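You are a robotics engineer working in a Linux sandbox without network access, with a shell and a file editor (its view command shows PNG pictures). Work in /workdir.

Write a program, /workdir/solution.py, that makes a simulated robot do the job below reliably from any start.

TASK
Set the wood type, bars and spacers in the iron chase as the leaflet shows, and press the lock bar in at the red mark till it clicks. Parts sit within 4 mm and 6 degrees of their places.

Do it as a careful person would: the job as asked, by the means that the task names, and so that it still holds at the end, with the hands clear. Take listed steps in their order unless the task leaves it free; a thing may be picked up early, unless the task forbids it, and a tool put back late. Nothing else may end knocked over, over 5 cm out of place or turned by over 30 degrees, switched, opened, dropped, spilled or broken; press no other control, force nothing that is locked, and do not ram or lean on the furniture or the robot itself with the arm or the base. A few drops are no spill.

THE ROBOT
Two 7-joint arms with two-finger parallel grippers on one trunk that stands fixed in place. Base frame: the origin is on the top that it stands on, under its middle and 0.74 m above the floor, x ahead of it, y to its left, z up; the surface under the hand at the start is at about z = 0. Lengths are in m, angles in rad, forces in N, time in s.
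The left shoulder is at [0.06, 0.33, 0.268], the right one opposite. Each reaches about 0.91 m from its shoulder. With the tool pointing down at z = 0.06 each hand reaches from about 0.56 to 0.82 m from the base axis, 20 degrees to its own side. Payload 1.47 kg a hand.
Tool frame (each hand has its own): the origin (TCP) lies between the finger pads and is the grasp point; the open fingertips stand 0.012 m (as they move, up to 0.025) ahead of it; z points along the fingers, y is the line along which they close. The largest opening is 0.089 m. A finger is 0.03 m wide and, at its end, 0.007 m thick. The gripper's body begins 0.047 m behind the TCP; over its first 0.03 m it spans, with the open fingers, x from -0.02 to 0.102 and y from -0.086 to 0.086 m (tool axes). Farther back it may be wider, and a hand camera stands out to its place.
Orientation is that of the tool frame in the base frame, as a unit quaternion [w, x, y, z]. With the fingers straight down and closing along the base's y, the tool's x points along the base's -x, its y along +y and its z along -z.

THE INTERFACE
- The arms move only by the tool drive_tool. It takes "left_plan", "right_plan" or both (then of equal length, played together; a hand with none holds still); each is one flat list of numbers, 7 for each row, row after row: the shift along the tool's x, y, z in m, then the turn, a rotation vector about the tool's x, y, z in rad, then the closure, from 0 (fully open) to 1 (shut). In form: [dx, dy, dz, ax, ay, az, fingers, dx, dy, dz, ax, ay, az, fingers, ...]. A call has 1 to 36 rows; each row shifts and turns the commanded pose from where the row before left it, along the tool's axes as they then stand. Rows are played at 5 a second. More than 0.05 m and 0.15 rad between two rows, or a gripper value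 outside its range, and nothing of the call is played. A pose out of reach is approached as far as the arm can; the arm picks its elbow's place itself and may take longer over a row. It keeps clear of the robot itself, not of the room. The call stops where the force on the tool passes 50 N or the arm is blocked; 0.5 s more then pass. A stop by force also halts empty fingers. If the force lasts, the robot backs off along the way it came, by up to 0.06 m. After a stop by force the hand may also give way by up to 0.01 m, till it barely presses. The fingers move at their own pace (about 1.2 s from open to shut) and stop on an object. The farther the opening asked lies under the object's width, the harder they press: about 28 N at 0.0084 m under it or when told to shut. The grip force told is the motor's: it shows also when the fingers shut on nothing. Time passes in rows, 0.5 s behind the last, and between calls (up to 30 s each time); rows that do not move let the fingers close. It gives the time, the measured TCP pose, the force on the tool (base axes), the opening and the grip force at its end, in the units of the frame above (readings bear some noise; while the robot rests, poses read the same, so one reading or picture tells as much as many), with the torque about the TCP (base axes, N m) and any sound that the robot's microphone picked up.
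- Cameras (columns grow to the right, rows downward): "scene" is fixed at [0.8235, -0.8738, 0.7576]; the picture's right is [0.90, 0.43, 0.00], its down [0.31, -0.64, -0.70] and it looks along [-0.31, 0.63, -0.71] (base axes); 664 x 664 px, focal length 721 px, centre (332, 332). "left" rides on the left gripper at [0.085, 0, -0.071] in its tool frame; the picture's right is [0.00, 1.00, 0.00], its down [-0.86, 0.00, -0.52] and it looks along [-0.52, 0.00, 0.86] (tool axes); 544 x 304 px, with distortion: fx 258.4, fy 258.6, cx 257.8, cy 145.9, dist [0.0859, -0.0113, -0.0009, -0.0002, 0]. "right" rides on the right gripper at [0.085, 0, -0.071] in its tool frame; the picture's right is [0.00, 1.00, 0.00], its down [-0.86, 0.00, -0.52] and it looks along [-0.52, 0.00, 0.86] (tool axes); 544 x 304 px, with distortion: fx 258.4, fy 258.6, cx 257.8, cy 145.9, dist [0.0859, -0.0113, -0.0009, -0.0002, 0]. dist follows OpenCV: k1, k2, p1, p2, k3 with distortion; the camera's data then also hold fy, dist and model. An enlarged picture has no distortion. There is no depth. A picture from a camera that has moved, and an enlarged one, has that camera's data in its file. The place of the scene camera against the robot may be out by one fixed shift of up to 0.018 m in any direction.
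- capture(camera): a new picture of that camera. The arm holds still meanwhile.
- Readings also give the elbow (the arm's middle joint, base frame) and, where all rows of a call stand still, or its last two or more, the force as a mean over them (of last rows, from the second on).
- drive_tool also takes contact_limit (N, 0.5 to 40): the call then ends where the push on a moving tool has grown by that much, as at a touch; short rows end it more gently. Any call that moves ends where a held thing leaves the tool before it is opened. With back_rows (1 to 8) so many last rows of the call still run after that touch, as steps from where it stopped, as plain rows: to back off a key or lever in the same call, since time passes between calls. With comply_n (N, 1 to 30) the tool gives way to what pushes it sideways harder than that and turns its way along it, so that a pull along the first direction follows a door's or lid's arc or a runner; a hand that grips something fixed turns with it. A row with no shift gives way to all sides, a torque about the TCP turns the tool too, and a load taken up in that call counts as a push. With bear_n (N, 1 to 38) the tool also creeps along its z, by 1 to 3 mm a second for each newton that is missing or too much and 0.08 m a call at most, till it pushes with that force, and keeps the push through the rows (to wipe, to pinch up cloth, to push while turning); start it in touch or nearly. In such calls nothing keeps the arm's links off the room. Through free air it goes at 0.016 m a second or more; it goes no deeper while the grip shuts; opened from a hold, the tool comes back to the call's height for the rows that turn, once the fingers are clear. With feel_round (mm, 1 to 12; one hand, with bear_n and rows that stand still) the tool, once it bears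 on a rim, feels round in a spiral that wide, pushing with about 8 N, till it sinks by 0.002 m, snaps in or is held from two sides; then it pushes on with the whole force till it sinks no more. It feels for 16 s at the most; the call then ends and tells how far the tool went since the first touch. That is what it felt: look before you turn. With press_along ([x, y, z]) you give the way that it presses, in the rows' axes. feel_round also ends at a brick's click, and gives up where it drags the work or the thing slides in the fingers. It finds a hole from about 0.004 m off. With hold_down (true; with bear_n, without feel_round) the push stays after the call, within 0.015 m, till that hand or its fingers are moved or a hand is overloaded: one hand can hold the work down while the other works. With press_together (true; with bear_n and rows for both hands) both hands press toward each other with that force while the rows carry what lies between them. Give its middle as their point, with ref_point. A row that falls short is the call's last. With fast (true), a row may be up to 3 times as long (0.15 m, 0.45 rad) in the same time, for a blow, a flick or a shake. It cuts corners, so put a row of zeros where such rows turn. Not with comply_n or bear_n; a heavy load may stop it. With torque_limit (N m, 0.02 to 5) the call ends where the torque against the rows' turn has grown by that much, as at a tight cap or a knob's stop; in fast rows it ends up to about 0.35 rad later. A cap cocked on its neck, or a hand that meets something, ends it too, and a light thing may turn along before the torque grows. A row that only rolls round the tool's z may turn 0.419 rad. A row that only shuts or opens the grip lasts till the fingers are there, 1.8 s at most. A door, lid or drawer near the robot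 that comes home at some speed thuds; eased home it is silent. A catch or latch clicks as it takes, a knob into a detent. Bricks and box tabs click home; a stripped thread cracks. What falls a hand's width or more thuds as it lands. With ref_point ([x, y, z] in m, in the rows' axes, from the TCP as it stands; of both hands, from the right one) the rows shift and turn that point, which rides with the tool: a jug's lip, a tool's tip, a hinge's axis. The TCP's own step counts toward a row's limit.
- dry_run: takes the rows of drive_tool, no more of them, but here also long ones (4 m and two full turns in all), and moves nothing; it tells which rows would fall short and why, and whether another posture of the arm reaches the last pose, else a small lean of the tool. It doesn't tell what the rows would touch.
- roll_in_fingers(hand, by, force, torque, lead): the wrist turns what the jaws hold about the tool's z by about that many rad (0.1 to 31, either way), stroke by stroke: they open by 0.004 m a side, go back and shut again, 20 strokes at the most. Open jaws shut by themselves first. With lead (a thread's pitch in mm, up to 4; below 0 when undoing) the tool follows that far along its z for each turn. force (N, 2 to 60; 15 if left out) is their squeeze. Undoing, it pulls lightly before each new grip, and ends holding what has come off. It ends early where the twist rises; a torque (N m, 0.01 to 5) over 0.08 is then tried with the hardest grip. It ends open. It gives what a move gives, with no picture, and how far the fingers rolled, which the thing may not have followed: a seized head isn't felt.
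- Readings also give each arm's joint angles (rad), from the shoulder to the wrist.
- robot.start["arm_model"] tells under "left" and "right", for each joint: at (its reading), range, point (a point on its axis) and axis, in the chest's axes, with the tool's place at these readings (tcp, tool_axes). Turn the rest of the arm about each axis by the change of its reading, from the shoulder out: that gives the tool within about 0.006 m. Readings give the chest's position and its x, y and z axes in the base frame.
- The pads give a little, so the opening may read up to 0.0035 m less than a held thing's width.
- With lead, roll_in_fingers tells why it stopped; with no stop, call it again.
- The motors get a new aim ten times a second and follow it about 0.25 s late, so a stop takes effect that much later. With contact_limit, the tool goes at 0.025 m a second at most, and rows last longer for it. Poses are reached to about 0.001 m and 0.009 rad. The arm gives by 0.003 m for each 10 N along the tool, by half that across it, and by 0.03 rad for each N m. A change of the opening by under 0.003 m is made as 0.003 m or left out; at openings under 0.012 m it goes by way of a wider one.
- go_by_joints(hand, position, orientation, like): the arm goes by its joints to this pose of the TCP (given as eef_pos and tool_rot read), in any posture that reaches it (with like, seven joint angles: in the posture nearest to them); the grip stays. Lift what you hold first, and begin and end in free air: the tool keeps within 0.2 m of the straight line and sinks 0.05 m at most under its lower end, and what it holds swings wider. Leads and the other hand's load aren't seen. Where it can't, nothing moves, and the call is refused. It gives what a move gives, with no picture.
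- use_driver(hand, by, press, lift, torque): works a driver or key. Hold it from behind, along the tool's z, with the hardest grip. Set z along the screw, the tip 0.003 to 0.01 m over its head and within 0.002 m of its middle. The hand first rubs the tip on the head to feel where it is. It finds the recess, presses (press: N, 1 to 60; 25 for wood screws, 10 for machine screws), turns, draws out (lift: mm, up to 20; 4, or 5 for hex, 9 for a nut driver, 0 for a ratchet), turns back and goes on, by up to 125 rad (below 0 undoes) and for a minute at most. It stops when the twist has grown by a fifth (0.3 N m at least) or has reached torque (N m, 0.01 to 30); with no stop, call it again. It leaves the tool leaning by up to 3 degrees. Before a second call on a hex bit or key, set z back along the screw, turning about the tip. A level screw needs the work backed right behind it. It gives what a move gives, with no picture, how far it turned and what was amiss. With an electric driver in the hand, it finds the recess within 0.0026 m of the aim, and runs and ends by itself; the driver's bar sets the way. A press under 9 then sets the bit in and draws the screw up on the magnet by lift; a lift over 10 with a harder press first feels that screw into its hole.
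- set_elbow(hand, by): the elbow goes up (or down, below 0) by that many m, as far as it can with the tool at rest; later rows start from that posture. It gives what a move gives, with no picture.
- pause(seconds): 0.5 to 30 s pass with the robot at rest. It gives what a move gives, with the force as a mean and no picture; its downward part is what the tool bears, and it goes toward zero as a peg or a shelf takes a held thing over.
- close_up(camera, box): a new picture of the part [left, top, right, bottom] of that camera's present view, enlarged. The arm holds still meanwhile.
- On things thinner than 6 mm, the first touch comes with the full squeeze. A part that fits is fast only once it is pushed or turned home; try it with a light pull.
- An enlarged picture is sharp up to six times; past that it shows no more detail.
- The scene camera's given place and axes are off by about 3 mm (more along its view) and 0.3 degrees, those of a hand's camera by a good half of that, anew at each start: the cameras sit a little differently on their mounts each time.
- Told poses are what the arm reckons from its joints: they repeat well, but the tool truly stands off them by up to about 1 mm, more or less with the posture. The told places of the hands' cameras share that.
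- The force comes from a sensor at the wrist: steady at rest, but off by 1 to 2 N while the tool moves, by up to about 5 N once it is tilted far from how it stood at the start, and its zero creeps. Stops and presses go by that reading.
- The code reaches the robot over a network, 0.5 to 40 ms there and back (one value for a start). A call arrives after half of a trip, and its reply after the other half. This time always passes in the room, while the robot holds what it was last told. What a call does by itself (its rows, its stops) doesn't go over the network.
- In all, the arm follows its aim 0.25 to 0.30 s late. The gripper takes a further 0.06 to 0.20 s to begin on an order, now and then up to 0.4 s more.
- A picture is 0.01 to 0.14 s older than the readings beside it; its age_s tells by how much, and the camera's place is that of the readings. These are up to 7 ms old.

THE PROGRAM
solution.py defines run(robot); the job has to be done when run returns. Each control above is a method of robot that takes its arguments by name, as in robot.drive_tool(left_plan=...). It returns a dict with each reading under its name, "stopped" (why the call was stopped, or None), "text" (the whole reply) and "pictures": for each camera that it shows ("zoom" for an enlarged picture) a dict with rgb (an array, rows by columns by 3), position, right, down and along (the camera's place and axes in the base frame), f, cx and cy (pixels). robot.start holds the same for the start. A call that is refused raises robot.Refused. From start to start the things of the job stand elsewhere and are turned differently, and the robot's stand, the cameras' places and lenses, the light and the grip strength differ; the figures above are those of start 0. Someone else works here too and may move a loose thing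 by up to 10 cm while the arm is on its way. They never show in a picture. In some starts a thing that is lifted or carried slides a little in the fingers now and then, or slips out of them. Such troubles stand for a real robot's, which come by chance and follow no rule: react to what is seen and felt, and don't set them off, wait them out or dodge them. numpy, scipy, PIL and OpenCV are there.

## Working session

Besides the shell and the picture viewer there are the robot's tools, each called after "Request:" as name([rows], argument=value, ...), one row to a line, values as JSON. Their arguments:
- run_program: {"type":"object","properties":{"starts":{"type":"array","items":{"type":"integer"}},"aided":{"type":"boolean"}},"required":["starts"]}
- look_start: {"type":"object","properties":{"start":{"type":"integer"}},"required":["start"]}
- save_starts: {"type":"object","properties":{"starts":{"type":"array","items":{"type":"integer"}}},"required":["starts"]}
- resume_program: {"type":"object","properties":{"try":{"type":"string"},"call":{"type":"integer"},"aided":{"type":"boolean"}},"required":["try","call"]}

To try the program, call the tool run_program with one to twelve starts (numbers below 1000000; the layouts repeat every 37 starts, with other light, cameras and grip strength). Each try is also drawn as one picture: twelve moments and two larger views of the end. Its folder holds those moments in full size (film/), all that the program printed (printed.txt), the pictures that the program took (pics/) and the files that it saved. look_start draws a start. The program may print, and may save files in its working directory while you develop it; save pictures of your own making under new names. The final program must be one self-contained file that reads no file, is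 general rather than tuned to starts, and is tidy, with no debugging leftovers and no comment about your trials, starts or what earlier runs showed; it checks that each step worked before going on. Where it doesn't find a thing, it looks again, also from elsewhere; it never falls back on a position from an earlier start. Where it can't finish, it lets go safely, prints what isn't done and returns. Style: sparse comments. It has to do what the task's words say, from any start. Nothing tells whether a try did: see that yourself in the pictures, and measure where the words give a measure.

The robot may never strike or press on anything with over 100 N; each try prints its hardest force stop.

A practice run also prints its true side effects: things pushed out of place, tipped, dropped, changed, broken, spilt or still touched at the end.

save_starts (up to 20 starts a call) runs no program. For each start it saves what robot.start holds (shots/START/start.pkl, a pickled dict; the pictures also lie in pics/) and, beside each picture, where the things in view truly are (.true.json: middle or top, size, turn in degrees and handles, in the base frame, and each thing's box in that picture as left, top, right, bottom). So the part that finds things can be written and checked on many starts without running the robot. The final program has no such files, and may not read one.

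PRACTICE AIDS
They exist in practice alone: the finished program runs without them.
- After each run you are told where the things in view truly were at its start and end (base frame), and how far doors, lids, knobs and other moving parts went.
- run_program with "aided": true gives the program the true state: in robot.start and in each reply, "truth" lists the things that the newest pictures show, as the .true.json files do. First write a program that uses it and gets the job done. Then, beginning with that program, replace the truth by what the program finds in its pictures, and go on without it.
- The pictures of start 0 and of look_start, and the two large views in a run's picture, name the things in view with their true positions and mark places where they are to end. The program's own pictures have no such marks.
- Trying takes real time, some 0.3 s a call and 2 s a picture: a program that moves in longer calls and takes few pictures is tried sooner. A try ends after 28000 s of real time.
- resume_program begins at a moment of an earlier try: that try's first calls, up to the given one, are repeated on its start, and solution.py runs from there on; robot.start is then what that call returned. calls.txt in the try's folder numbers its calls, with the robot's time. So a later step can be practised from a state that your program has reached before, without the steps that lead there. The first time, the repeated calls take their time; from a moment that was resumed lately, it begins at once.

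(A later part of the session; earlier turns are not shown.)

```bash
cd /workdir; cat src/50_find.py src/55_hunt.py
```

```text
# ---------------------------------------------------------------- finding things

CELL = 2 * MM
HALF_TURN = pose(rotation=np.pi * UP)
ON_SIDE = pose(rotation=np.pi / 2 * Y_AXIS)
ROLLED = {"spacer": [ON_SIDE], "lock": [pose([0, side * 6.5 * MM, 0], side * np.pi / 2 * X_AXIS) for side in (-1, 1)]}


class Part:
    def __init__(self, kind, T, score=1.0):
        self.kind, self.T, self.score = kind, T, score

    @property
    def place(self):
        return self.T[:3, 3]

    @property
    def solids(self):
        return moved(self.T, self.kind.solids)

    @property
    def flat(self):
        return np.abs(self.T[2, :3]).max() > 0.99999

    @property
    def toppled(self):
        return tilt_of(self.T) > 35 * DEG


def solids_of(parts):
    return [solid for part in parts for solid in part.solids]


def stencil_axes(reach, angle, cell=CELL):
    """The x and y, in mm, of a square stencil's cells in a frame turned by the angle."""
    y, x = np.mgrid[-reach:reach + 1, -reach:reach + 1] * cell / MM
    return x * np.cos(angle) + y * np.sin(angle), y * np.cos(angle) - x * np.sin(angle)


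def within(x, y, half_x, half_y):
    return ramp(np.abs(x), half_x + 1, half_x - 1) * ramp(np.abs(y), half_y + 1, half_y - 1)


def contrast(plus, minus):
    return plus / plus.sum() - minus / minus.sum()


def stencil(name, angle):
    """The kernels, one a layer, that answer to a thing seen from above."""
    if name in TYPE:
        x, y = stencil_axes(16, angle)
        ink = KINDS[name].inks(x * MM, y * MM)
        return [contrast(ink, within(x, y, KINDS[name].half[0] / MM + 3, 25.5) * (1 - ink))]
    if name == "spacer":
        x, y = stencil_axes(14, angle)
        down, right = np.gradient(within(x, y, 10.5, 22.5))
        total, inside = np.hypot(down, right).sum(), within(x, y, 6, 18)
        return [down / total, right / total, -0.7 * inside / inside.sum()]
    if name == "chase":
        x, y = stencil_axes(32, angle, 2.5 * CELL)
        body, mark = within(x, y, 89, 95), within(x, y + 88, 40, 6)
        return [contrast(body - within(x, y, 75, 81), within(x, y, 105, 111) - within(x, y, 93, 99)), 0.5 * mark / mark.sum()]
    length, width = {"bar": (74, 8), "lock": (40, 6)}[name]
    x, y = stencil_axes(max(length, width) // 2 + 8, angle)
    ends = within(x, y, length + 9, width) - within(x, y, length + 2, width)
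    flanks = within(x, y, length, width + 10) - within(x, y, length, width + 4)
    return [contrast(within(x, y, length, width), ends / ends.sum() + flanks / flanks.sum())]


@lru_cache(None)
def stencils(names, step):
    labels = [(name, angle * DEG) for name in names
              for angle in range(0, 360 if name in ("P", "E", "T", "U", "chase") else 180, step)]
    return labels, np.array([stencil(*label) for label in labels], np.float32)


class Ground:
    """A picture laid out on a level plane round a point."""

    def __init__(self, picture, middle, radius, wanted, cell=CELL):
        ticks = np.arange(-radius, radius, cell)
        x, y = np.meshgrid(middle[0] + ticks, middle[1] + ticks)
        points = np.dstack([x, y, np.full_like(x, middle[2])])
        seen = picture.shows(points)
        crop = (ndimage.find_objects(seen.astype(np.uint8)) or [np.s_[:2, :2]])[0]
        self.picture, self.points, self.seen, self.cell = picture, points[crop], seen[crop], cell
        self.wanted = self.seen & wanted(self.points)
        self.blur = 0.4 * cell * picture.f / np.linalg.norm(middle - picture.origin)

    def layer(self, name, width=0.0):
        values = self.picture.read(cv2.GaussianBlur(self.picture.layers[name], (0, 0), self.blur), self.points)
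        return ndimage.gaussian_filter(values * self.seen, width / self.cell)

    def search(self, names, step, layers, allowed, least):
        """The local best matches of the things' stencils as (score, name, pose), the best first."""
        labels, kernels = stencils(tuple(names), step)
        reach = kernels.shape[-1] // 2
        padded = np.pad(np.array(layers, np.float32), ((0, 0), (reach, reach), (reach, reach)))
        windows = np.lib.stride_tricks.sliding_window_view(padded, kernels.shape[1:])[0]
        best, which = np.zeros(self.seen.shape), np.zeros(self.seen.shape, int)
        cells = np.argwhere(allowed & self.wanted)
        for first in range(0, len(cells), 300):
            at = tuple(cells[first:first + 300].T)
            scores = windows[at].reshape(len(at[0]), -1) @ kernels.reshape(len(labels), -1).T
            best[at], which[at] = scores.max(1), scores.argmax(1)
        tops = zip(*np.nonzero((best > least) & (best == ndimage.maximum_filter(best, 9))))
        found = [(best[at], labels[which[at]][0], pose(self.points[at], labels[which[at]][1] * UP)) for at in tops]
        return sorted(found, key=lambda seed: -seed[0])

    def seeds(self):
        layer = self.layer
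        slope = np.array(np.gradient(layer("sheen"))) * ndimage.binary_erosion(self.seen)
        slope /= np.hypot(np.hypot(*slope), 0.05)
        return (self.search(TYPE, 10, [layer("ink")], (layer("amber", 12 * MM) > 0.02) & (layer("ink", 8 * MM) > 0.15), 0.4)
                + self.search(["bar"], 3, [layer("brown")], layer("brown", 3 * MM) > 0.6, 0.45)
                + self.search(["lock"], 5, [layer("red")], layer("red", 2 * MM) > 0.5, 0.45)
                + self.search(["spacer"], 6, [*slope, np.hypot(*slope)], layer("pale", 6 * MM) > 0.8, 0.3)[:5])


def likeness(kind, T, pictures, others):
    """How well the pictures show this letter's face at the pose; None if the face is turned away."""
    points, scores = apply(T, kind.grid), []
    for picture in pictures:
        keep = picture.shows(points) & ~hidden(points, picture.origin, others)
        if keep.mean() > 0.7 and unit(picture.origin - T[:3, 3]) @ T[:3, 2] > 0.35:
            red, inked = picture.read(picture.values, points[keep])[:, 0], kind.inked[keep]
            ink = ramp(red / np.percentile(red, 25), 2.3, 1.1)
            scores.append(np.mean((ink - ink.mean()) * (inked - inked.mean())) / (ink.std() * inked.std() + 0.003))
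    return np.mean(scores) if scores else None


def colouring(kind, T, pictures, others, surface=None):
    """The share of the part's faces in view that have its colour."""
    points, normals = surface or kind.skin[:2]
    points, normals, values = apply(T, points), normals @ T[:3, :3].T, [np.zeros(1)]
    for picture in pictures:
        keep = (np.sum(unit(picture.origin - points) * normals, 1) > 0.3) & picture.shows(points)
        keep[keep] = ~hidden(points[keep], picture.origin, moved(T, kind.shape.solids) + others)
        if keep.any():
            values.append(picture.read(picture.layers[kind.material], points[keep]))
    return np.concatenate(values).mean() if len(values) > 1 else 0.5


def judge(kind, T, pictures, others=(), shape=None):
    """A score from 0 to 1 for the claim that such a part lies at the pose."""
    others, shape = near(T[:3, 3], others, 0.11), shape or kind.shape
    share, count = support(shape, T, pictures, others)
    looks = likeness(kind, T, pictures, others) if kind.letter else None
    looks = colouring(kind, T, pictures, others) if looks is None else looks
    return min(share, looks + 0.1) * min(1.0, count / (0.3 * len(shape.points)))


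def read_letter(kind, T, pictures, others):
    """Which letter the block at the pose is and which way round, judged in the picture that shows it best."""
    def sharpness(picture):
        ray = picture.origin - T[:3, 3]
        return picture.shows(apply(T, kind.grid)).mean() ** 4 * picture.f * (ray @ T[:3, 2]) / (ray @ ray)

    best = [max(pictures, key=sharpness)]
    seen = fit(kind.shape, T, best, (1.5, 1), others)
    claims = [(KINDS[name], flip) for name in TYPE for flip in (np.eye(4), HALF_TURN)[:1 if KINDS[name].two_way else 2]]
    claims.sort(key=lambda claim: -(likeness(claim[0], seen @ claim[1], best, others) or 0))
    scores = [likeness(kind, fit(kind.shape, seen @ flip, best, (1.5, 1), others), best, others) or 0
              for kind, flip in claims[:3]]
    kind, flip = claims[np.argmax(scores)]
    return kind, T @ flip


def showing(kind, T, pictures):
    return [picture for picture in pictures if picture.shows(apply(T, kind.shape.points)).mean() > 0.3]


def settle(kind, T, pictures, others, reaches=(4, 3, 2, 1.5, 1)):
    """Refines a guess, reading a letter anew, and scores it."""
    others = near(T[:3, 3], others, 0.11)
    T = fit(kind.shape, T, pictures, reaches, others)
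    if kind.letter and likeness(kind, T, pictures, others) is not None:
        kind, T = read_letter(kind, T, pictures, others)
        T = fit(kind.shape, T, pictures, (1.5, 1, 1), others)
    return Part(kind, T, judge(kind, T, pictures, others))


def grow(kind, top, picture, pictures, others):
    """Makes a part of a seed, whose height one picture leaves open."""
    T = shifted(top, -(np.abs(top[2, :3]) @ kind.half) * UP)
    heights = T[2, 3] + np.arange(-12, 13, 4) * MM
    T = fit(kind.shape, T, [picture], (5, 4, 3), near(top[:3, 3], others, 0.11), LEVEL)
    pictures, ray = showing(kind, T, pictures), unit(T[:3, 3] - picture.origin)
    if not pictures:
        return Part(kind, T, 0.0)
    tries = [shifted(T, ray * (height - T[2, 3]) / ray[2]) for height in heights]
    T = max(tries, key=lambda T: support(kind.shape, T, pictures, reach=2.5)[0])
    return settle(kind, T, pictures, others)


def laid_flat(part, picture, pictures, fixed):
    """The part lying flat on what is under it, or None if the pictures do not bear that out."""
    T, kind, ray = part.T, part.kind, unit(part.place - picture.origin)
    axis = np.abs(T[2, :3]).argmax()
    up, rise = T[:3, axis] * np.sign(T[2, axis]), ground_under(part.place, fixed) + kind.half[axis] - T[2, 3]
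    if abs(rise) > (6 if len(pictures) > 1 else 20) * MM or up[2] < np.cos(14 * DEG):
        return None
    T = pose(part.place + ray * rise / ray[2], turn(unit(np.cross(up, UP)) * np.arccos(min(up[2], 1))) @ T[:3, :3])
    T = fit(kind.shape, T, pictures, (3, 2, 1.5, 1, 1), near(part.place, fixed, 0.11), FLAT)
    flat = Part(kind, T, judge(kind, T, pictures, fixed))
    return flat if flat.score > max(part.score - 0.18, 0.45) and clearance(flat.solids, fixed) > -2.5 * MM else None


def resting(part, picture, pictures, fixed, others):
    """The part as it rests on what is known, or None if it cannot lie there."""
    if part.score < 0.45 or clearance(part.solids, fixed) < -5 * MM:
        return None
    flat = laid_flat(part, picture, showing(part.kind, part.T, pictures), fixed)
    borne = clearance(part.solids, [solid for solid in fixed if solid[0][2, 2] > 0.99] + others) < 5 * MM
    # Grain and paint on the board look much like a spacer's edges, so a spacer has to be plain to see.
    if part.kind.name == "spacer":
        return flat if flat and flat.score > 0.7 else part if borne and part.score > 0.85 else None
    return flat or (part if borne else None)


def find_parts(pictures, middle, radius, fixed, wanted):
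    """The parts that the pictures show lying more or less flat round a point, apart from the fixed solids."""
    parts = []
    seeds = [(seed, picture) for picture in pictures for seed in Ground(picture, middle, radius, wanted).seeds()]
    seeds.sort(key=lambda x: (x[0][1] == "spacer", -x[0][0]))
    for (_, name, top), picture in seeds:
        known = solids_of(part for part in parts if part.score > 0.68)
        if near(top[:3, 3] - 5 * MM * UP, known + fixed, 3 * MM):
            continue
        part = grow(KINDS[name], top, picture, pictures, fixed + known)
        ways = ROLLED.get(name, []) if part.score < 0.8 else []
        claims = [part] + [grow(part.kind, top @ way, picture, pictures, fixed + known) for way in ways]
        claims = filter(None, (resting(claim, picture, pictures, fixed, known) for claim in claims))
        part = max(claims, key=lambda claim: claim.score - 0.08 * claim.toppled, default=None)
        rivals = [other for other in parts if part and clearance(part.solids, other.solids) < -4 * MM]
        if part and all(part.score > other.score for other in rivals):
            parts = [other for other in parts if other not in rivals] + [part]
    return parts


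# ---------------------------------------------------------------- finding what has tumbled

FACE_ABOUT = pose([0, 0, -3 * MM], np.pi * Y_AXIS)


class Comparison:
    """A picture beside what the known things alone would show: how much of a material, and how much black."""

    def __init__(self, picture, material, scenery, parts):
        self.picture, rays, self.stacks = picture, picture.rays, {}
        self.seen = np.dstack([picture.layers[material], picture.layers["iron"]])
        self.depth, self.known = np.ones(rays.shape[:2], np.float32), np.zeros_like(self.seen)
        things = [(solid, stuff, None) for stuff, solids in scenery.items() for solid in solids]
        for solid, stuff, part in things + [(part.solids[0], part.kind.material, part) for part in parts]:
            corners = picture.pixels(apply(solid[0], CORNERS * solid[1]))[:, ::-1].clip(0, 9999).astype(int)
            crop = tuple(map(slice, corners.min(0), corners.max(0) + 2)) if part else np.s_[:, :]
            depth, colour = entry(picture.origin, rays[crop], solid), (stuff == material, stuff == "iron")
            nearer = depth < self.depth[crop]
            if part and part.kind.letter:
                x, y, z = apply(inverse(part.T), picture.origin + depth[nearer, None] * rays[crop][nearer]).T
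                ink = part.kind.inks(x, y) * (z > part.kind.half[2] - 3 * MM)
                colour = np.c_[colour[0] * (1 - ink), ink]
            self.depth[crop][nearer], self.known[crop][nearer] = depth[nearer], colour

    def blurred(self, layer, width):
        return cv2.GaussianBlur(layer, (0, 0), width * self.picture.f / np.median(self.depth))

    def surprises(self):
        """Places where much more of the material is seen than is known, as (how much, point behind it)."""
        excess = np.maximum(self.seen - cv2.dilate(self.known, np.ones((3, 3))), 0)[..., 0] * self.picture.free
        excess = self.blurred(excess, 6 * MM)
        peaks = (excess > 0.22) & (excess == cv2.dilate(excess, np.ones((31, 31))))
        return zip(excess[peaks], self.picture.origin + self.depth[peaks, None] * self.picture.rays[peaks])

    def gain(self, points, normals, ink, blur):
        """How much better the picture is explained with each set of surface points."""
        if blur not in self.stacks:
            seen = self.blurred(self.seen, blur)
            amiss = np.sum((seen - self.blurred(self.known, blur)) ** 2, 2)
            depth = cv2.dilate(self.depth, np.ones((3, 3))) * np.pad(self.picture.free[1:-1, 1:-1], 1)
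            self.stacks[blur] = np.dstack([seen, amiss, depth])
        rays = self.picture.origin.astype(np.float32) - points
        distance = np.sqrt(np.einsum("npi,npi->np", rays, rays))
        material, black, amiss, depth = np.moveaxis(self.picture.read(self.stacks[blur], points), -1, 0)
        area = np.maximum(np.einsum("npi,npi->np", rays, normals), 0) / distance * (distance < depth + 2 * MM)
        return np.sum(area * (amiss - (material + ink - 1) ** 2 - (black - ink) ** 2), 1)


class Search:
    """Finds the pose, lying anyhow near a point, in which a part explains the pictures best."""

    def __init__(self, kind, point, comparisons, solids):
        self.kind, self.point, self.comparisons = kind, point, comparisons
        points, normals, areas = kind.skin
        if kind.letter:
            fine = skin(kind.solids[0], 2.3 * MM)
            points, normals, areas = (np.r_[a[normals[:, 2] < 1], b[fine[1][:, 2] == 1]] for a, b in zip(kind.skin, fine))
            points[:, 2] -= (normals[:, 2] == 1) * 3 * MM * (1 - kind.inks(*points.T[:2]))
        self.points, self.areas, self.on_top = points.astype(np.float32), areas / (4 * MM) ** 2, normals[:, 2] == 1
        self.normals = (normals * self.areas[:, None]).astype(np.float32)
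        self.corner, ticks = point[:2] - 0.14, np.arange(0, 0.28, CELL)
        above = np.dstack([*np.meshgrid(*(self.corner[:, None] + ticks)), np.full((len(ticks),) * 2, 0.1)])
        ground = 0.1 - np.min([entry(above, -UP, solid) for solid in near(point, solids, 0.15)], 0)
        self.ground = cv2.erode(ground.astype(np.float32), np.ones((3, 3)))

    def merit(self, turns, places, blur=MM):
        R, areas = turns.astype(np.float32).transpose(0, 2, 1), self.areas
        at, normals = self.points @ R + places[:, None].astype(np.float32), self.normals @ R
        ink = self.on_top * self.kind.inks(*self.points.T[:2], 3 * blur) if self.kind.letter else 0
        gap = (at[..., 2] - sample(self.ground, (at[..., :2] - self.corner) / CELL)) / MM
        sunk, afloat, lying = np.maximum(-gap - 1, 0) @ areas, np.maximum(gap.min(1) - 3, 0), np.exp(-gap ** 2) @ areas
        return sum(each.gain(at, normals, ink, blur) for each in self.comparisons) - 0.5 * sunk - 2 * afloat + 0.2 * lying

    def merit_of(self, T):
        return self.merit(T[None, :3, :3], T[None, :3, 3])[0]

    def best(self):
        rng, count, cube = np.random.default_rng(0), 3000, Rotation.create_group("O")
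        level = Rotation.from_rotvec(np.outer(rng.uniform(0, 7, count), UP)) * cube[rng.integers(24, size=count)]
        turns = (Rotation.from_rotvec(rng.normal(size=(count, 3)) * rng.choice([0, 0.3], (count, 1))) * level).as_matrix()
        toward = unit(np.mean([each.picture.origin for each in self.comparisons], 0) - self.point)
        places = self.point + np.outer(rng.uniform(5, 35, count) * MM, toward) + rng.normal(size=(count, 3)) * 7 * MM
        scores = self.merit(turns, places, 3 * MM)
        for kept, spread, blur in [(80, 1, 3)] * 8 + [(40, 0.6, 2)] * 8 + [(16, 0.35, 1)] * 8 + [(8, 0.15, 1)] * 5:
            brood = 800 // kept
            parents = np.repeat(np.argsort(-scores)[:kept], brood)
            steps = rng.normal(size=(800, 6)) * rng.uniform(0, spread, (800, 1))
            steps[::brood] = 0
            turns = Rotation.from_rotvec(0.27 * steps[:, :3]).as_matrix() @ turns[parents]
            places = places[parents] + 4 * MM * steps[:, 3:]
            scores = self.merit(turns, places, blur * MM)
            best = scores.reshape(kept, brood).argmax(1) + np.arange(0, 800, brood)
            turns, places, scores = turns[best], places[best], scores[best]
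        return pose(places[scores.argmax()], turns[scores.argmax()])


def hunt(kind, pictures, scenery, parts, wanted):
    """Looks for a part lying anyhow where the pictures show more of its material than the known things have."""
    comparisons = [Comparison(picture, kind.material, scenery, parts) for picture in pictures]
    solids = [solid for group in scenery.values() for solid in group] + solids_of(parts)
    points, found = [], []
    for _, point in sorted((x for each in comparisons for x in each.surprises()), key=lambda x: -x[0]):
        if len(points) < 3 and wanted(point) and all(np.linalg.norm(point - other) > 0.035 for other in points):
            points.append(point)
    for search in (Search(kind, point, comparisons, solids) for point in points):
        T = search.best()
        if not kind.letter and T[2, 2] < 0:
            T = T @ ON_SIDE @ ON_SIDE
        views, others = showing(kind, T, pictures), near(T[:3, 3], solids, 0.11)
        if search.merit_of(T) < 25 or not views:
            continue
        for way in [T, T @ FACE_ABOUT, T @ HALF_TURN][:1 + kind.letter + (not kind.two_way)]:
            way = fit(kind.shape, way, views, (2, 1.5, 1, 1), others)
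            part = Part(kind, way, judge(kind, way, views, others))
            if not part.toppled:
                part = settle(kind, way, views, others, ())
            part = laid_flat(part, views[0], views, solids) or part
            if part.score > 0.45 and clearance(part.solids, solids) > -5 * MM:
                found.append((part.score + search.merit_of(part.T) / 250, part))
    return max(found, key=lambda x: x[0])[1] if found else None
```

```bash
cd /workdir; cat src/60_bench.py src/70_grips.py
```

```text
# ---------------------------------------------------------------- the workplace

# What stands round the chase, in the frame that the chase has at first.
TABLE = box([-900, -900, -60], [900, 900, -14])
BOARD = box([-390, -122, -14], [390, 152, -5])
LEAFLET = moved(pose([0, 0.168, -0.014], [-37 * DEG, 0, 0]), [box([-130, 0, 0], [334, 150, 290])])
PAINTS = box([-900, 290, -14], [900, 900, 220])
ROOM = [TABLE, BOARD, PAINTS, *LEAFLET]
OVER_LOOSE_PARTS = box([-900, -900, -14], [900, 900, 19])
FLOOR = box([-75, -81, -5], [75, 81, 0])

SIGHT = CAMERA_MOUNT[:3, :3] @ unit(np.array([0, -0.12, 1]))


def corners_of(boxes, grow=0.0):
    return np.vstack([apply(T, CORNERS * (half + grow)) for T, half in boxes])


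class Bench:
    """Moves the hand about, takes its pictures and keeps what they tell of the things on the table."""

    def __init__(self, robot):
        self.robot, self.arm, self.eye = robot, Arm(robot, "right"), Eye()
        self.lens = robot.start["pictures"]["right"]
        self.room, self.chase, self.loose, self.set, self.held = None, None, [], {}, None
        self.misses, self.surveyed = [], False

    @property
    def fixed(self):
        return [] if self.room is None else moved(self.room, ROOM) + moved(self.chase, [FLOOR, *WALLS])

    @property
    def scenery(self):
        """The fixed solids by what they are made of."""
        return {"plain": moved(self.room, [TABLE, PAINTS, *LEAFLET]), "pale": moved(self.room, [BOARD]),
                "iron": moved(self.chase, [FLOOR, *WALLS]), "amber": moved(self.chase, BRASS)}

    def solids(self, but=None):
        return self.fixed + solids_of(part for part in [*self.loose, *self.set.values()] if part is not but)

    def near_chase(self, point, margin):
        return np.all(np.abs(apply(inverse(self.chase), point)[:2]) < CHASE_BODY[1][:2] + margin)

    def travel(self, goal, exact=True):
        """Takes the hand over all that may lie about, no higher than it must, to a pose in free air."""
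        arm = self.arm
        solids = self.solids() + ([] if self.room is None else moved(self.room, [OVER_LOOSE_PARTS]))
        body = hand_boxes(max(arm.opening, arm.asked)) + (self.held.solids if self.held else [])
        for rise in (0, 0.01, 0.02, 0.035, 0.06, 0.1, 0.15, 0.22):
            top = max(arm.aim[2, 3], goal[2, 3]) + rise
            up, over = (shifted(T, (top - T[2, 3]) * UP) for T in (arm.aim, goal))
            if all(clearance(moved(T, body), solids) > 5 * MM for T in arm.way(up, over, 0.015, True)):
                break
        rising = arm.way(arm.aim, up, 0.03) + [up] if top > arm.aim[2, 3] + MM else []
        sinking = [over] + arm.way(over, goal, 0.03) if top > goal[2, 3] + MM else []
        if arm.play(rising + arm.way(up, over, 0.03, True) + sinking + [goal]):
            raise Trouble("the hand was stopped on its way")
        if exact:
            arm.arrive(goal)

    def shoot(self, points=None, masked=True):
        """An enlarged picture that holds the points, or the whole view."""
        lens = self.lens
        size = np.array(lens["rgb"].shape[1::-1])
        low, high = np.zeros(2), size
        if points is not None:
            seen = apply(inverse(self.arm.measured @ CAMERA_MOUNT @ self.eye.offset), points)
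            rays = seen[:, :2] / np.maximum(seen[:, 2:], 0.01)
            bulge = 1 + lens["dist"][0] * np.minimum(np.sum(rays ** 2, 1, keepdims=True), 1.5)
            pixels = [lens["cx"], lens["cy"]] + lens["f"] * rays * bulge
            low, high = np.clip(pixels.min(0), 0, size - 50), np.clip(pixels.max(0), 50, size)
        reply = self.robot.close_up(camera="right", box=[int(x) for x in (*low, *high)])
        return Picture(reply["pictures"]["zoom"], self.eye, self.arm.measured[:3, 3], self.arm.opening, masked)

    def viewpoints(self, target, distance, heading, lean=0.0, sides=(0,)):
        """Tool poses, turned and leaning as near to the wish as may be, from which the camera sees the target."""
        solids = self.solids()
        options = product(np.arange(-180, 180, 20) * DEG, np.array([0, 15, 30, 42, -15, -30]) * DEG)
        for spin, tilt in sorted(options, key=lambda x: abs(x[0]) + 5 * abs(x[1] - lean)):
            R = pointing_down(heading + spin, tilt)
            eye = target - distance * R @ SIGHT
            poses = [pose(eye + R @ (side * distance * Y_AXIS - CAMERA_MOUNT[:3, 3]), R) for side in sides]
            if all(self.arm.posture(T) is not None and clearance(moved(T, hand_boxes(OPEN)), solids) > 0.02 for T in poses):
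                return poses
        return []

    def views(self, poses, points=None):
        pictures = []
        self.arm.asked = OPEN
        for T in sorted(poses, key=lambda T: apart(T, self.arm.aim)[0]):
            self.travel(T, exact=False)
            if T[2, 3] > 0.12 and not pictures:
                self.arm.straighten()
            pictures.append(self.shoot(points))
        return pictures

    def two_views(self, target, distance, heading, lean, points=None):
        return self.views(self.viewpoints(target, distance, heading, lean, (0.27, -0.27)), points)

    def nearer(self, heading):
        """The heading or its opposite, whichever is nearer to the tool's."""
        return heading + np.pi * (abs(wrap(heading - heading_of(self.arm.aim))) > np.pi / 2)

    def spot_chase(self):
        for x, y in ((0.47, 0.0), (0.42, 0.2), (0.42, -0.2), (0.3, 0.0)) * 2:
            middle = np.r_[self.arm.shoulder[:2] + (x, y), 0.027]
            for picture in self.views(self.viewpoints(middle, 0.5, self.arm.azimuth(middle), 15 * DEG)):
                self.eye.balance(picture)
                ground = Ground(picture, middle, 0.5, lambda points: True, 2.5 * CELL)
                layers = [ground.layer("iron"), ground.layer("red")]
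                for _, _, top in ground.search(["chase"], 5, layers, ground.layer("iron", 0.06) > 0.12, 0.65):
                    yield shifted(top, -RIM * UP)

    def find_chase(self):
        """Finds the chase, and learns from it and from the fingertips how the camera sits."""
        for guess in self.spot_chase():
            self.room = self.chase = guess
            of_chase, heading = [], heading_of(guess)
            for spin, distance in ((0, 0.24), (0, 0.16), (90, 0.3), (180, 0.24), (-75, 0.32)):
                poses = self.viewpoints(apply(guess, RIM * UP), distance, heading + spin * DEG)
                of_chase += self.views(poses, corners_of(moved(guess, [CHASE_BODY]), 12 * MM))
            for T in self.viewpoints(apply(guess, [0, -0.25, 0]), 0.22, heading - 90 * DEG):
                self.travel(T)
            tips = [apply(self.arm.measured, [0, side * OPEN / 2, tip_ahead(OPEN)]) for side in (-1, 1)]
            of_fingers = [self.shoot(tip + CORNERS * 20 * MM, masked=False) for tip in tips]
            self.room = self.chase = calibrate(self.eye, guess, of_chase, of_fingers)
            if support(CHASE, self.chase, of_chase)[0] > 0.55 and self.feel_floor():
                return
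            self.room, self.eye.offset = None, np.eye(4)
        raise Trouble("the chase was not found")

    def feel_floor(self):
        """Touches the floor of the empty chase, and corrects its height and the camera's by that."""
        arm = self.arm
        arm.fingers(0)
        touch = pose(self.chase[:3, 3] + tip_ahead(0) * UP, pointing_down(heading_of(self.chase)))
        self.travel(shifted(touch, 0.025 * UP))
        felt = (not arm.creep(shifted(touch, 4 * MM * UP))) and arm.creep(shifted(touch, -4 * MM * UP), 0.7 * MM, 3.0)
        error = arm.measured[2, 3] - touch[2, 3]
        arm.line(shifted(touch, 0.03 * UP))
        if felt:
            self.room = self.chase = shifted(self.chase, error * UP)
            self.eye.offset = shifted(self.eye.offset, -error * CAMERA_MOUNT[2, :3])
        return felt

    def move_chase(self, T):
        for part in self.set.values():
            part.T = T @ inverse(self.chase) @ part.T
        self.chase = T

    def shows_chase(self, pictures, T, others=()):
        return support(CHASE, T, pictures, solids_of(self.set.values()) + list(others), 1.5)[0] > 0.45

    def follow_chase(self, pictures):
        """Fits the chase anew; tells whether it is where it was thought to be, or nearly."""
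        T = fit(CHASE, self.chase, pictures, (2, 1.5, 1, 0.8, 0.6), solids_of(self.set.values()), FLAT)
        found = self.shows_chase(pictures, T)
        if found:
            self.move_chase(T)
        return found

    def view_chase(self, margin=5 * MM):
        return self.two_views(apply(self.chase, RIM * UP), 0.22, self.nearer(heading_of(self.chase)), 30 * DEG,
                              corners_of(moved(self.chase, [CHASE_BODY]), margin))

    def find_chase_again(self):
        for guess in self.spot_chase():
            self.move_chase(shifted(guess, (self.room[2, 3] - guess[2, 3]) * UP))
            pictures = self.view_chase(15 * MM)
            self.move_chase(fit(CHASE_OUTSIDE, self.chase, pictures, (12, 9, 6, 5, 4, 3, 2), held=FLAT))
            if self.follow_chase(pictures):
                return pictures
        raise Trouble("the chase was not found again")

    def wanting(self, least):
        """How many of each kind are neither set nor seen this well."""
        have = [*self.set.values(), *(part for part in self.loose if part.score >= least)]
        return Counter(slot.kind for slot in SLOTS) - Counter(part.kind for part in have)

    def note(self, part, sure):
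        """Takes a part that was seen into the list of loose ones."""
        rivals = [other for other in self.loose if clearance(part.solids, other.solids) < -4 * MM]
        misled = part.score < 0.8 and sum(np.linalg.norm(part.place - miss) < 0.015 for miss in self.misses) > 1
        if not misled and (sure or not rivals):
            self.loose = [other for other in self.loose if other not in rivals] + [part]

    def look(self, target, heading, distance=0.22, lean=15 * DEG):
        """Looks at a place from two sides and renews what is known of the loose parts at its height."""
        pictures = self.two_views(target, distance, heading, lean)
        middle = np.r_[target[:2], max(self.chase[2, 3] + 15 * MM, target[2] + 8 * MM)]

        def in_view(part):
            corners = corners_of(part.solids)
            return (pictures and corners[:, 2].max() > middle[2] - 15 * MM
                    and all(picture.shows(corners).mean() > 0.7 for picture in pictures))

        def wanted(points):
            return (apply(inverse(self.room), points)[..., 1] < 0.18) & (np.abs(points - middle).max(-1) < distance)

        def echo(part):
            """A set bar may seem to be another one, nearer to the camera."""
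            ray = unit(part.place - pictures[0].origin)
            return part.kind.long and any(other.kind is part.kind and np.linalg.norm(np.cross(other.place - part.place, ray)) < 0.012
                                          for other in self.set.values())

        self.loose = [part for part in self.loose if not in_view(part)]
        for part in find_parts(pictures, middle, distance, self.fixed + solids_of(self.set.values()), wanted):
            if not echo(part):
                self.note(part, in_view(part))
        for kind in [kind for kind in self.wanting(0.62) if self.surveyed and not kind.long][:2]:
            known = [*self.set.values(), *(part for part in self.loose if part.score >= 0.62)]
            if part := hunt(kind, pictures, self.scenery, known, wanted):
                self.note(part, all(clearance(part.solids, other.solids) > -4 * MM for other in known))
        # Of a kind that is seen more often than it is needed, the doubtful ones are dropped.
        self.loose = [part for part in self.loose if part.kind in self.wanting(part.score + 1e-9)
                      or part.score > 0.7 and part.kind.name != "spacer"]
        return pictures

    def look_round(self, place, spin=0.0):
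        self.look(place, self.nearer(heading_of(self.room) + spin), 0.29)

# ---------------------------------------------------------------- grips

HOVER = 0.04
LEANS = np.array([0, 15, -15, 30, -30, 36, -36, 44, -44, 54, -54]) * DEG
SKEWS = np.array([0, 15, -15, 30, -30, 45, -45]) * DEG
TIPPED = [turn(side * 35 * DEG * X_AXIS) @ UP for side in (-1, 1)]
MARGINS = np.array([2.2, 4, 7, 11, 15]) * MM
PAD = np.array(list(product(np.arange(-13, 14, 2), [0], -np.arange(2, 30, 2)))) * MM


class Grip:
    """A tool pose in a part's frame, with the width that the fingers hold; they may come at the part askew."""

    def __init__(self, tip, x, z, width, skew=(0, 0, 0)):
        self.T = pose(tip - tip_ahead(width) * z, np.column_stack([x, np.cross(z, x), z]))
        self.width, self.approach = width, pose(rotation=skew) @ self.T


def backed(T, distance):
    return T @ pose([0, 0, -distance])


def setting_grip(kind, depth, side):
    """From above across the row, with the fingers clear of the side that goes against the neighbour."""
    along = 0 if kind.long else FINGER_HALF_WIDTH + 1.5 * MM - kind.half[0]
    return Grip(np.array([along, 0, kind.half[2] - depth]), side * X_AXIS, -UP, 2 * kind.solids[-1][1][1])


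def rough_grips(part):
    """Grips for a part however it lies, as (cost, grip)."""
    (body, half), up = part.kind.shape.solids[0], part.T[2, :3]
    upright = np.eye(3)[np.abs(up).argmax()]
    if part.kind.long and upright[1]:
        down = -np.sign(up[1]) * Y_AXIS
        for side in (1, -1):
            yield 0, Grip((3.7 * MM - part.kind.solids[-1][1][1]) * down, side * X_AXIS, down, part.kind.size[2])
    for across, width in zip((X_AXIS, Y_AXIS), 2 * half):
        if abs(across @ up) > 0.45 or width > 0.06:
            continue
        down = unit(across * (across @ up) - up)
        aside, bottom = np.cross(across, down), np.abs(down) @ half
        reach = np.abs(aside) @ half
        for lean, along, margin in product(LEANS, np.linspace(-0.8, 0.8, 9) * reach, MARGINS):
            z = turn(across * lean) @ down
            tip = body[:3, 3] + along * aside + (bottom - margin - FINGER_HALF_WIDTH * abs(np.sin(lean))) * down
            pad = tip - body[:3, 3] + PAD @ np.array([np.cross(across, z), across, z])
            touching = pad[np.all(np.abs(pad) < half, 1)]
            if len(touching) < 10:
                continue
            cost = abs(lean) / 0.5 + 30 / len(touching) + np.linalg.norm(touching.mean(0)) / 0.02
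            central = not part.kind.long and len(touching) > 35 and abs(touching.mean(0) @ aside) < 5 * MM
            for side, skew in product((1, -1), SKEWS if central else SKEWS[:1]):
                yield cost + abs(skew) / 0.15, Grip(tip, side * np.cross(across, z), z, width, skew * upright)


def best_opening(bench, part, tool, width):
    """The opening that leaves the fingers most room on their way in, or None if there is too little."""
    if any(bench.arm.posture(T) is None for T in (tool, backed(tool, HOVER))):
        return None
    others = near(part.place, bench.solids(but=part), 0.2)
    if clearance(moved(tool, hand_boxes(width)), others) < 1.5 * MM:
        return None
    rooms = {}
    for opening in width + np.array([18, 26, 13, 9, 6]) * MM:
        hand = [solid for back in (0, HOVER / 2) for solid in moved(backed(tool, back), hand_boxes(opening))]
        rooms[opening] = min(clearance(hand, others), clearance(hand, part.solids) - MM)
        if rooms[opening] > 4 * MM:
            return opening
    opening = max(rooms, key=rooms.get)
    return opening if rooms[opening] > 1.5 * MM else None
```

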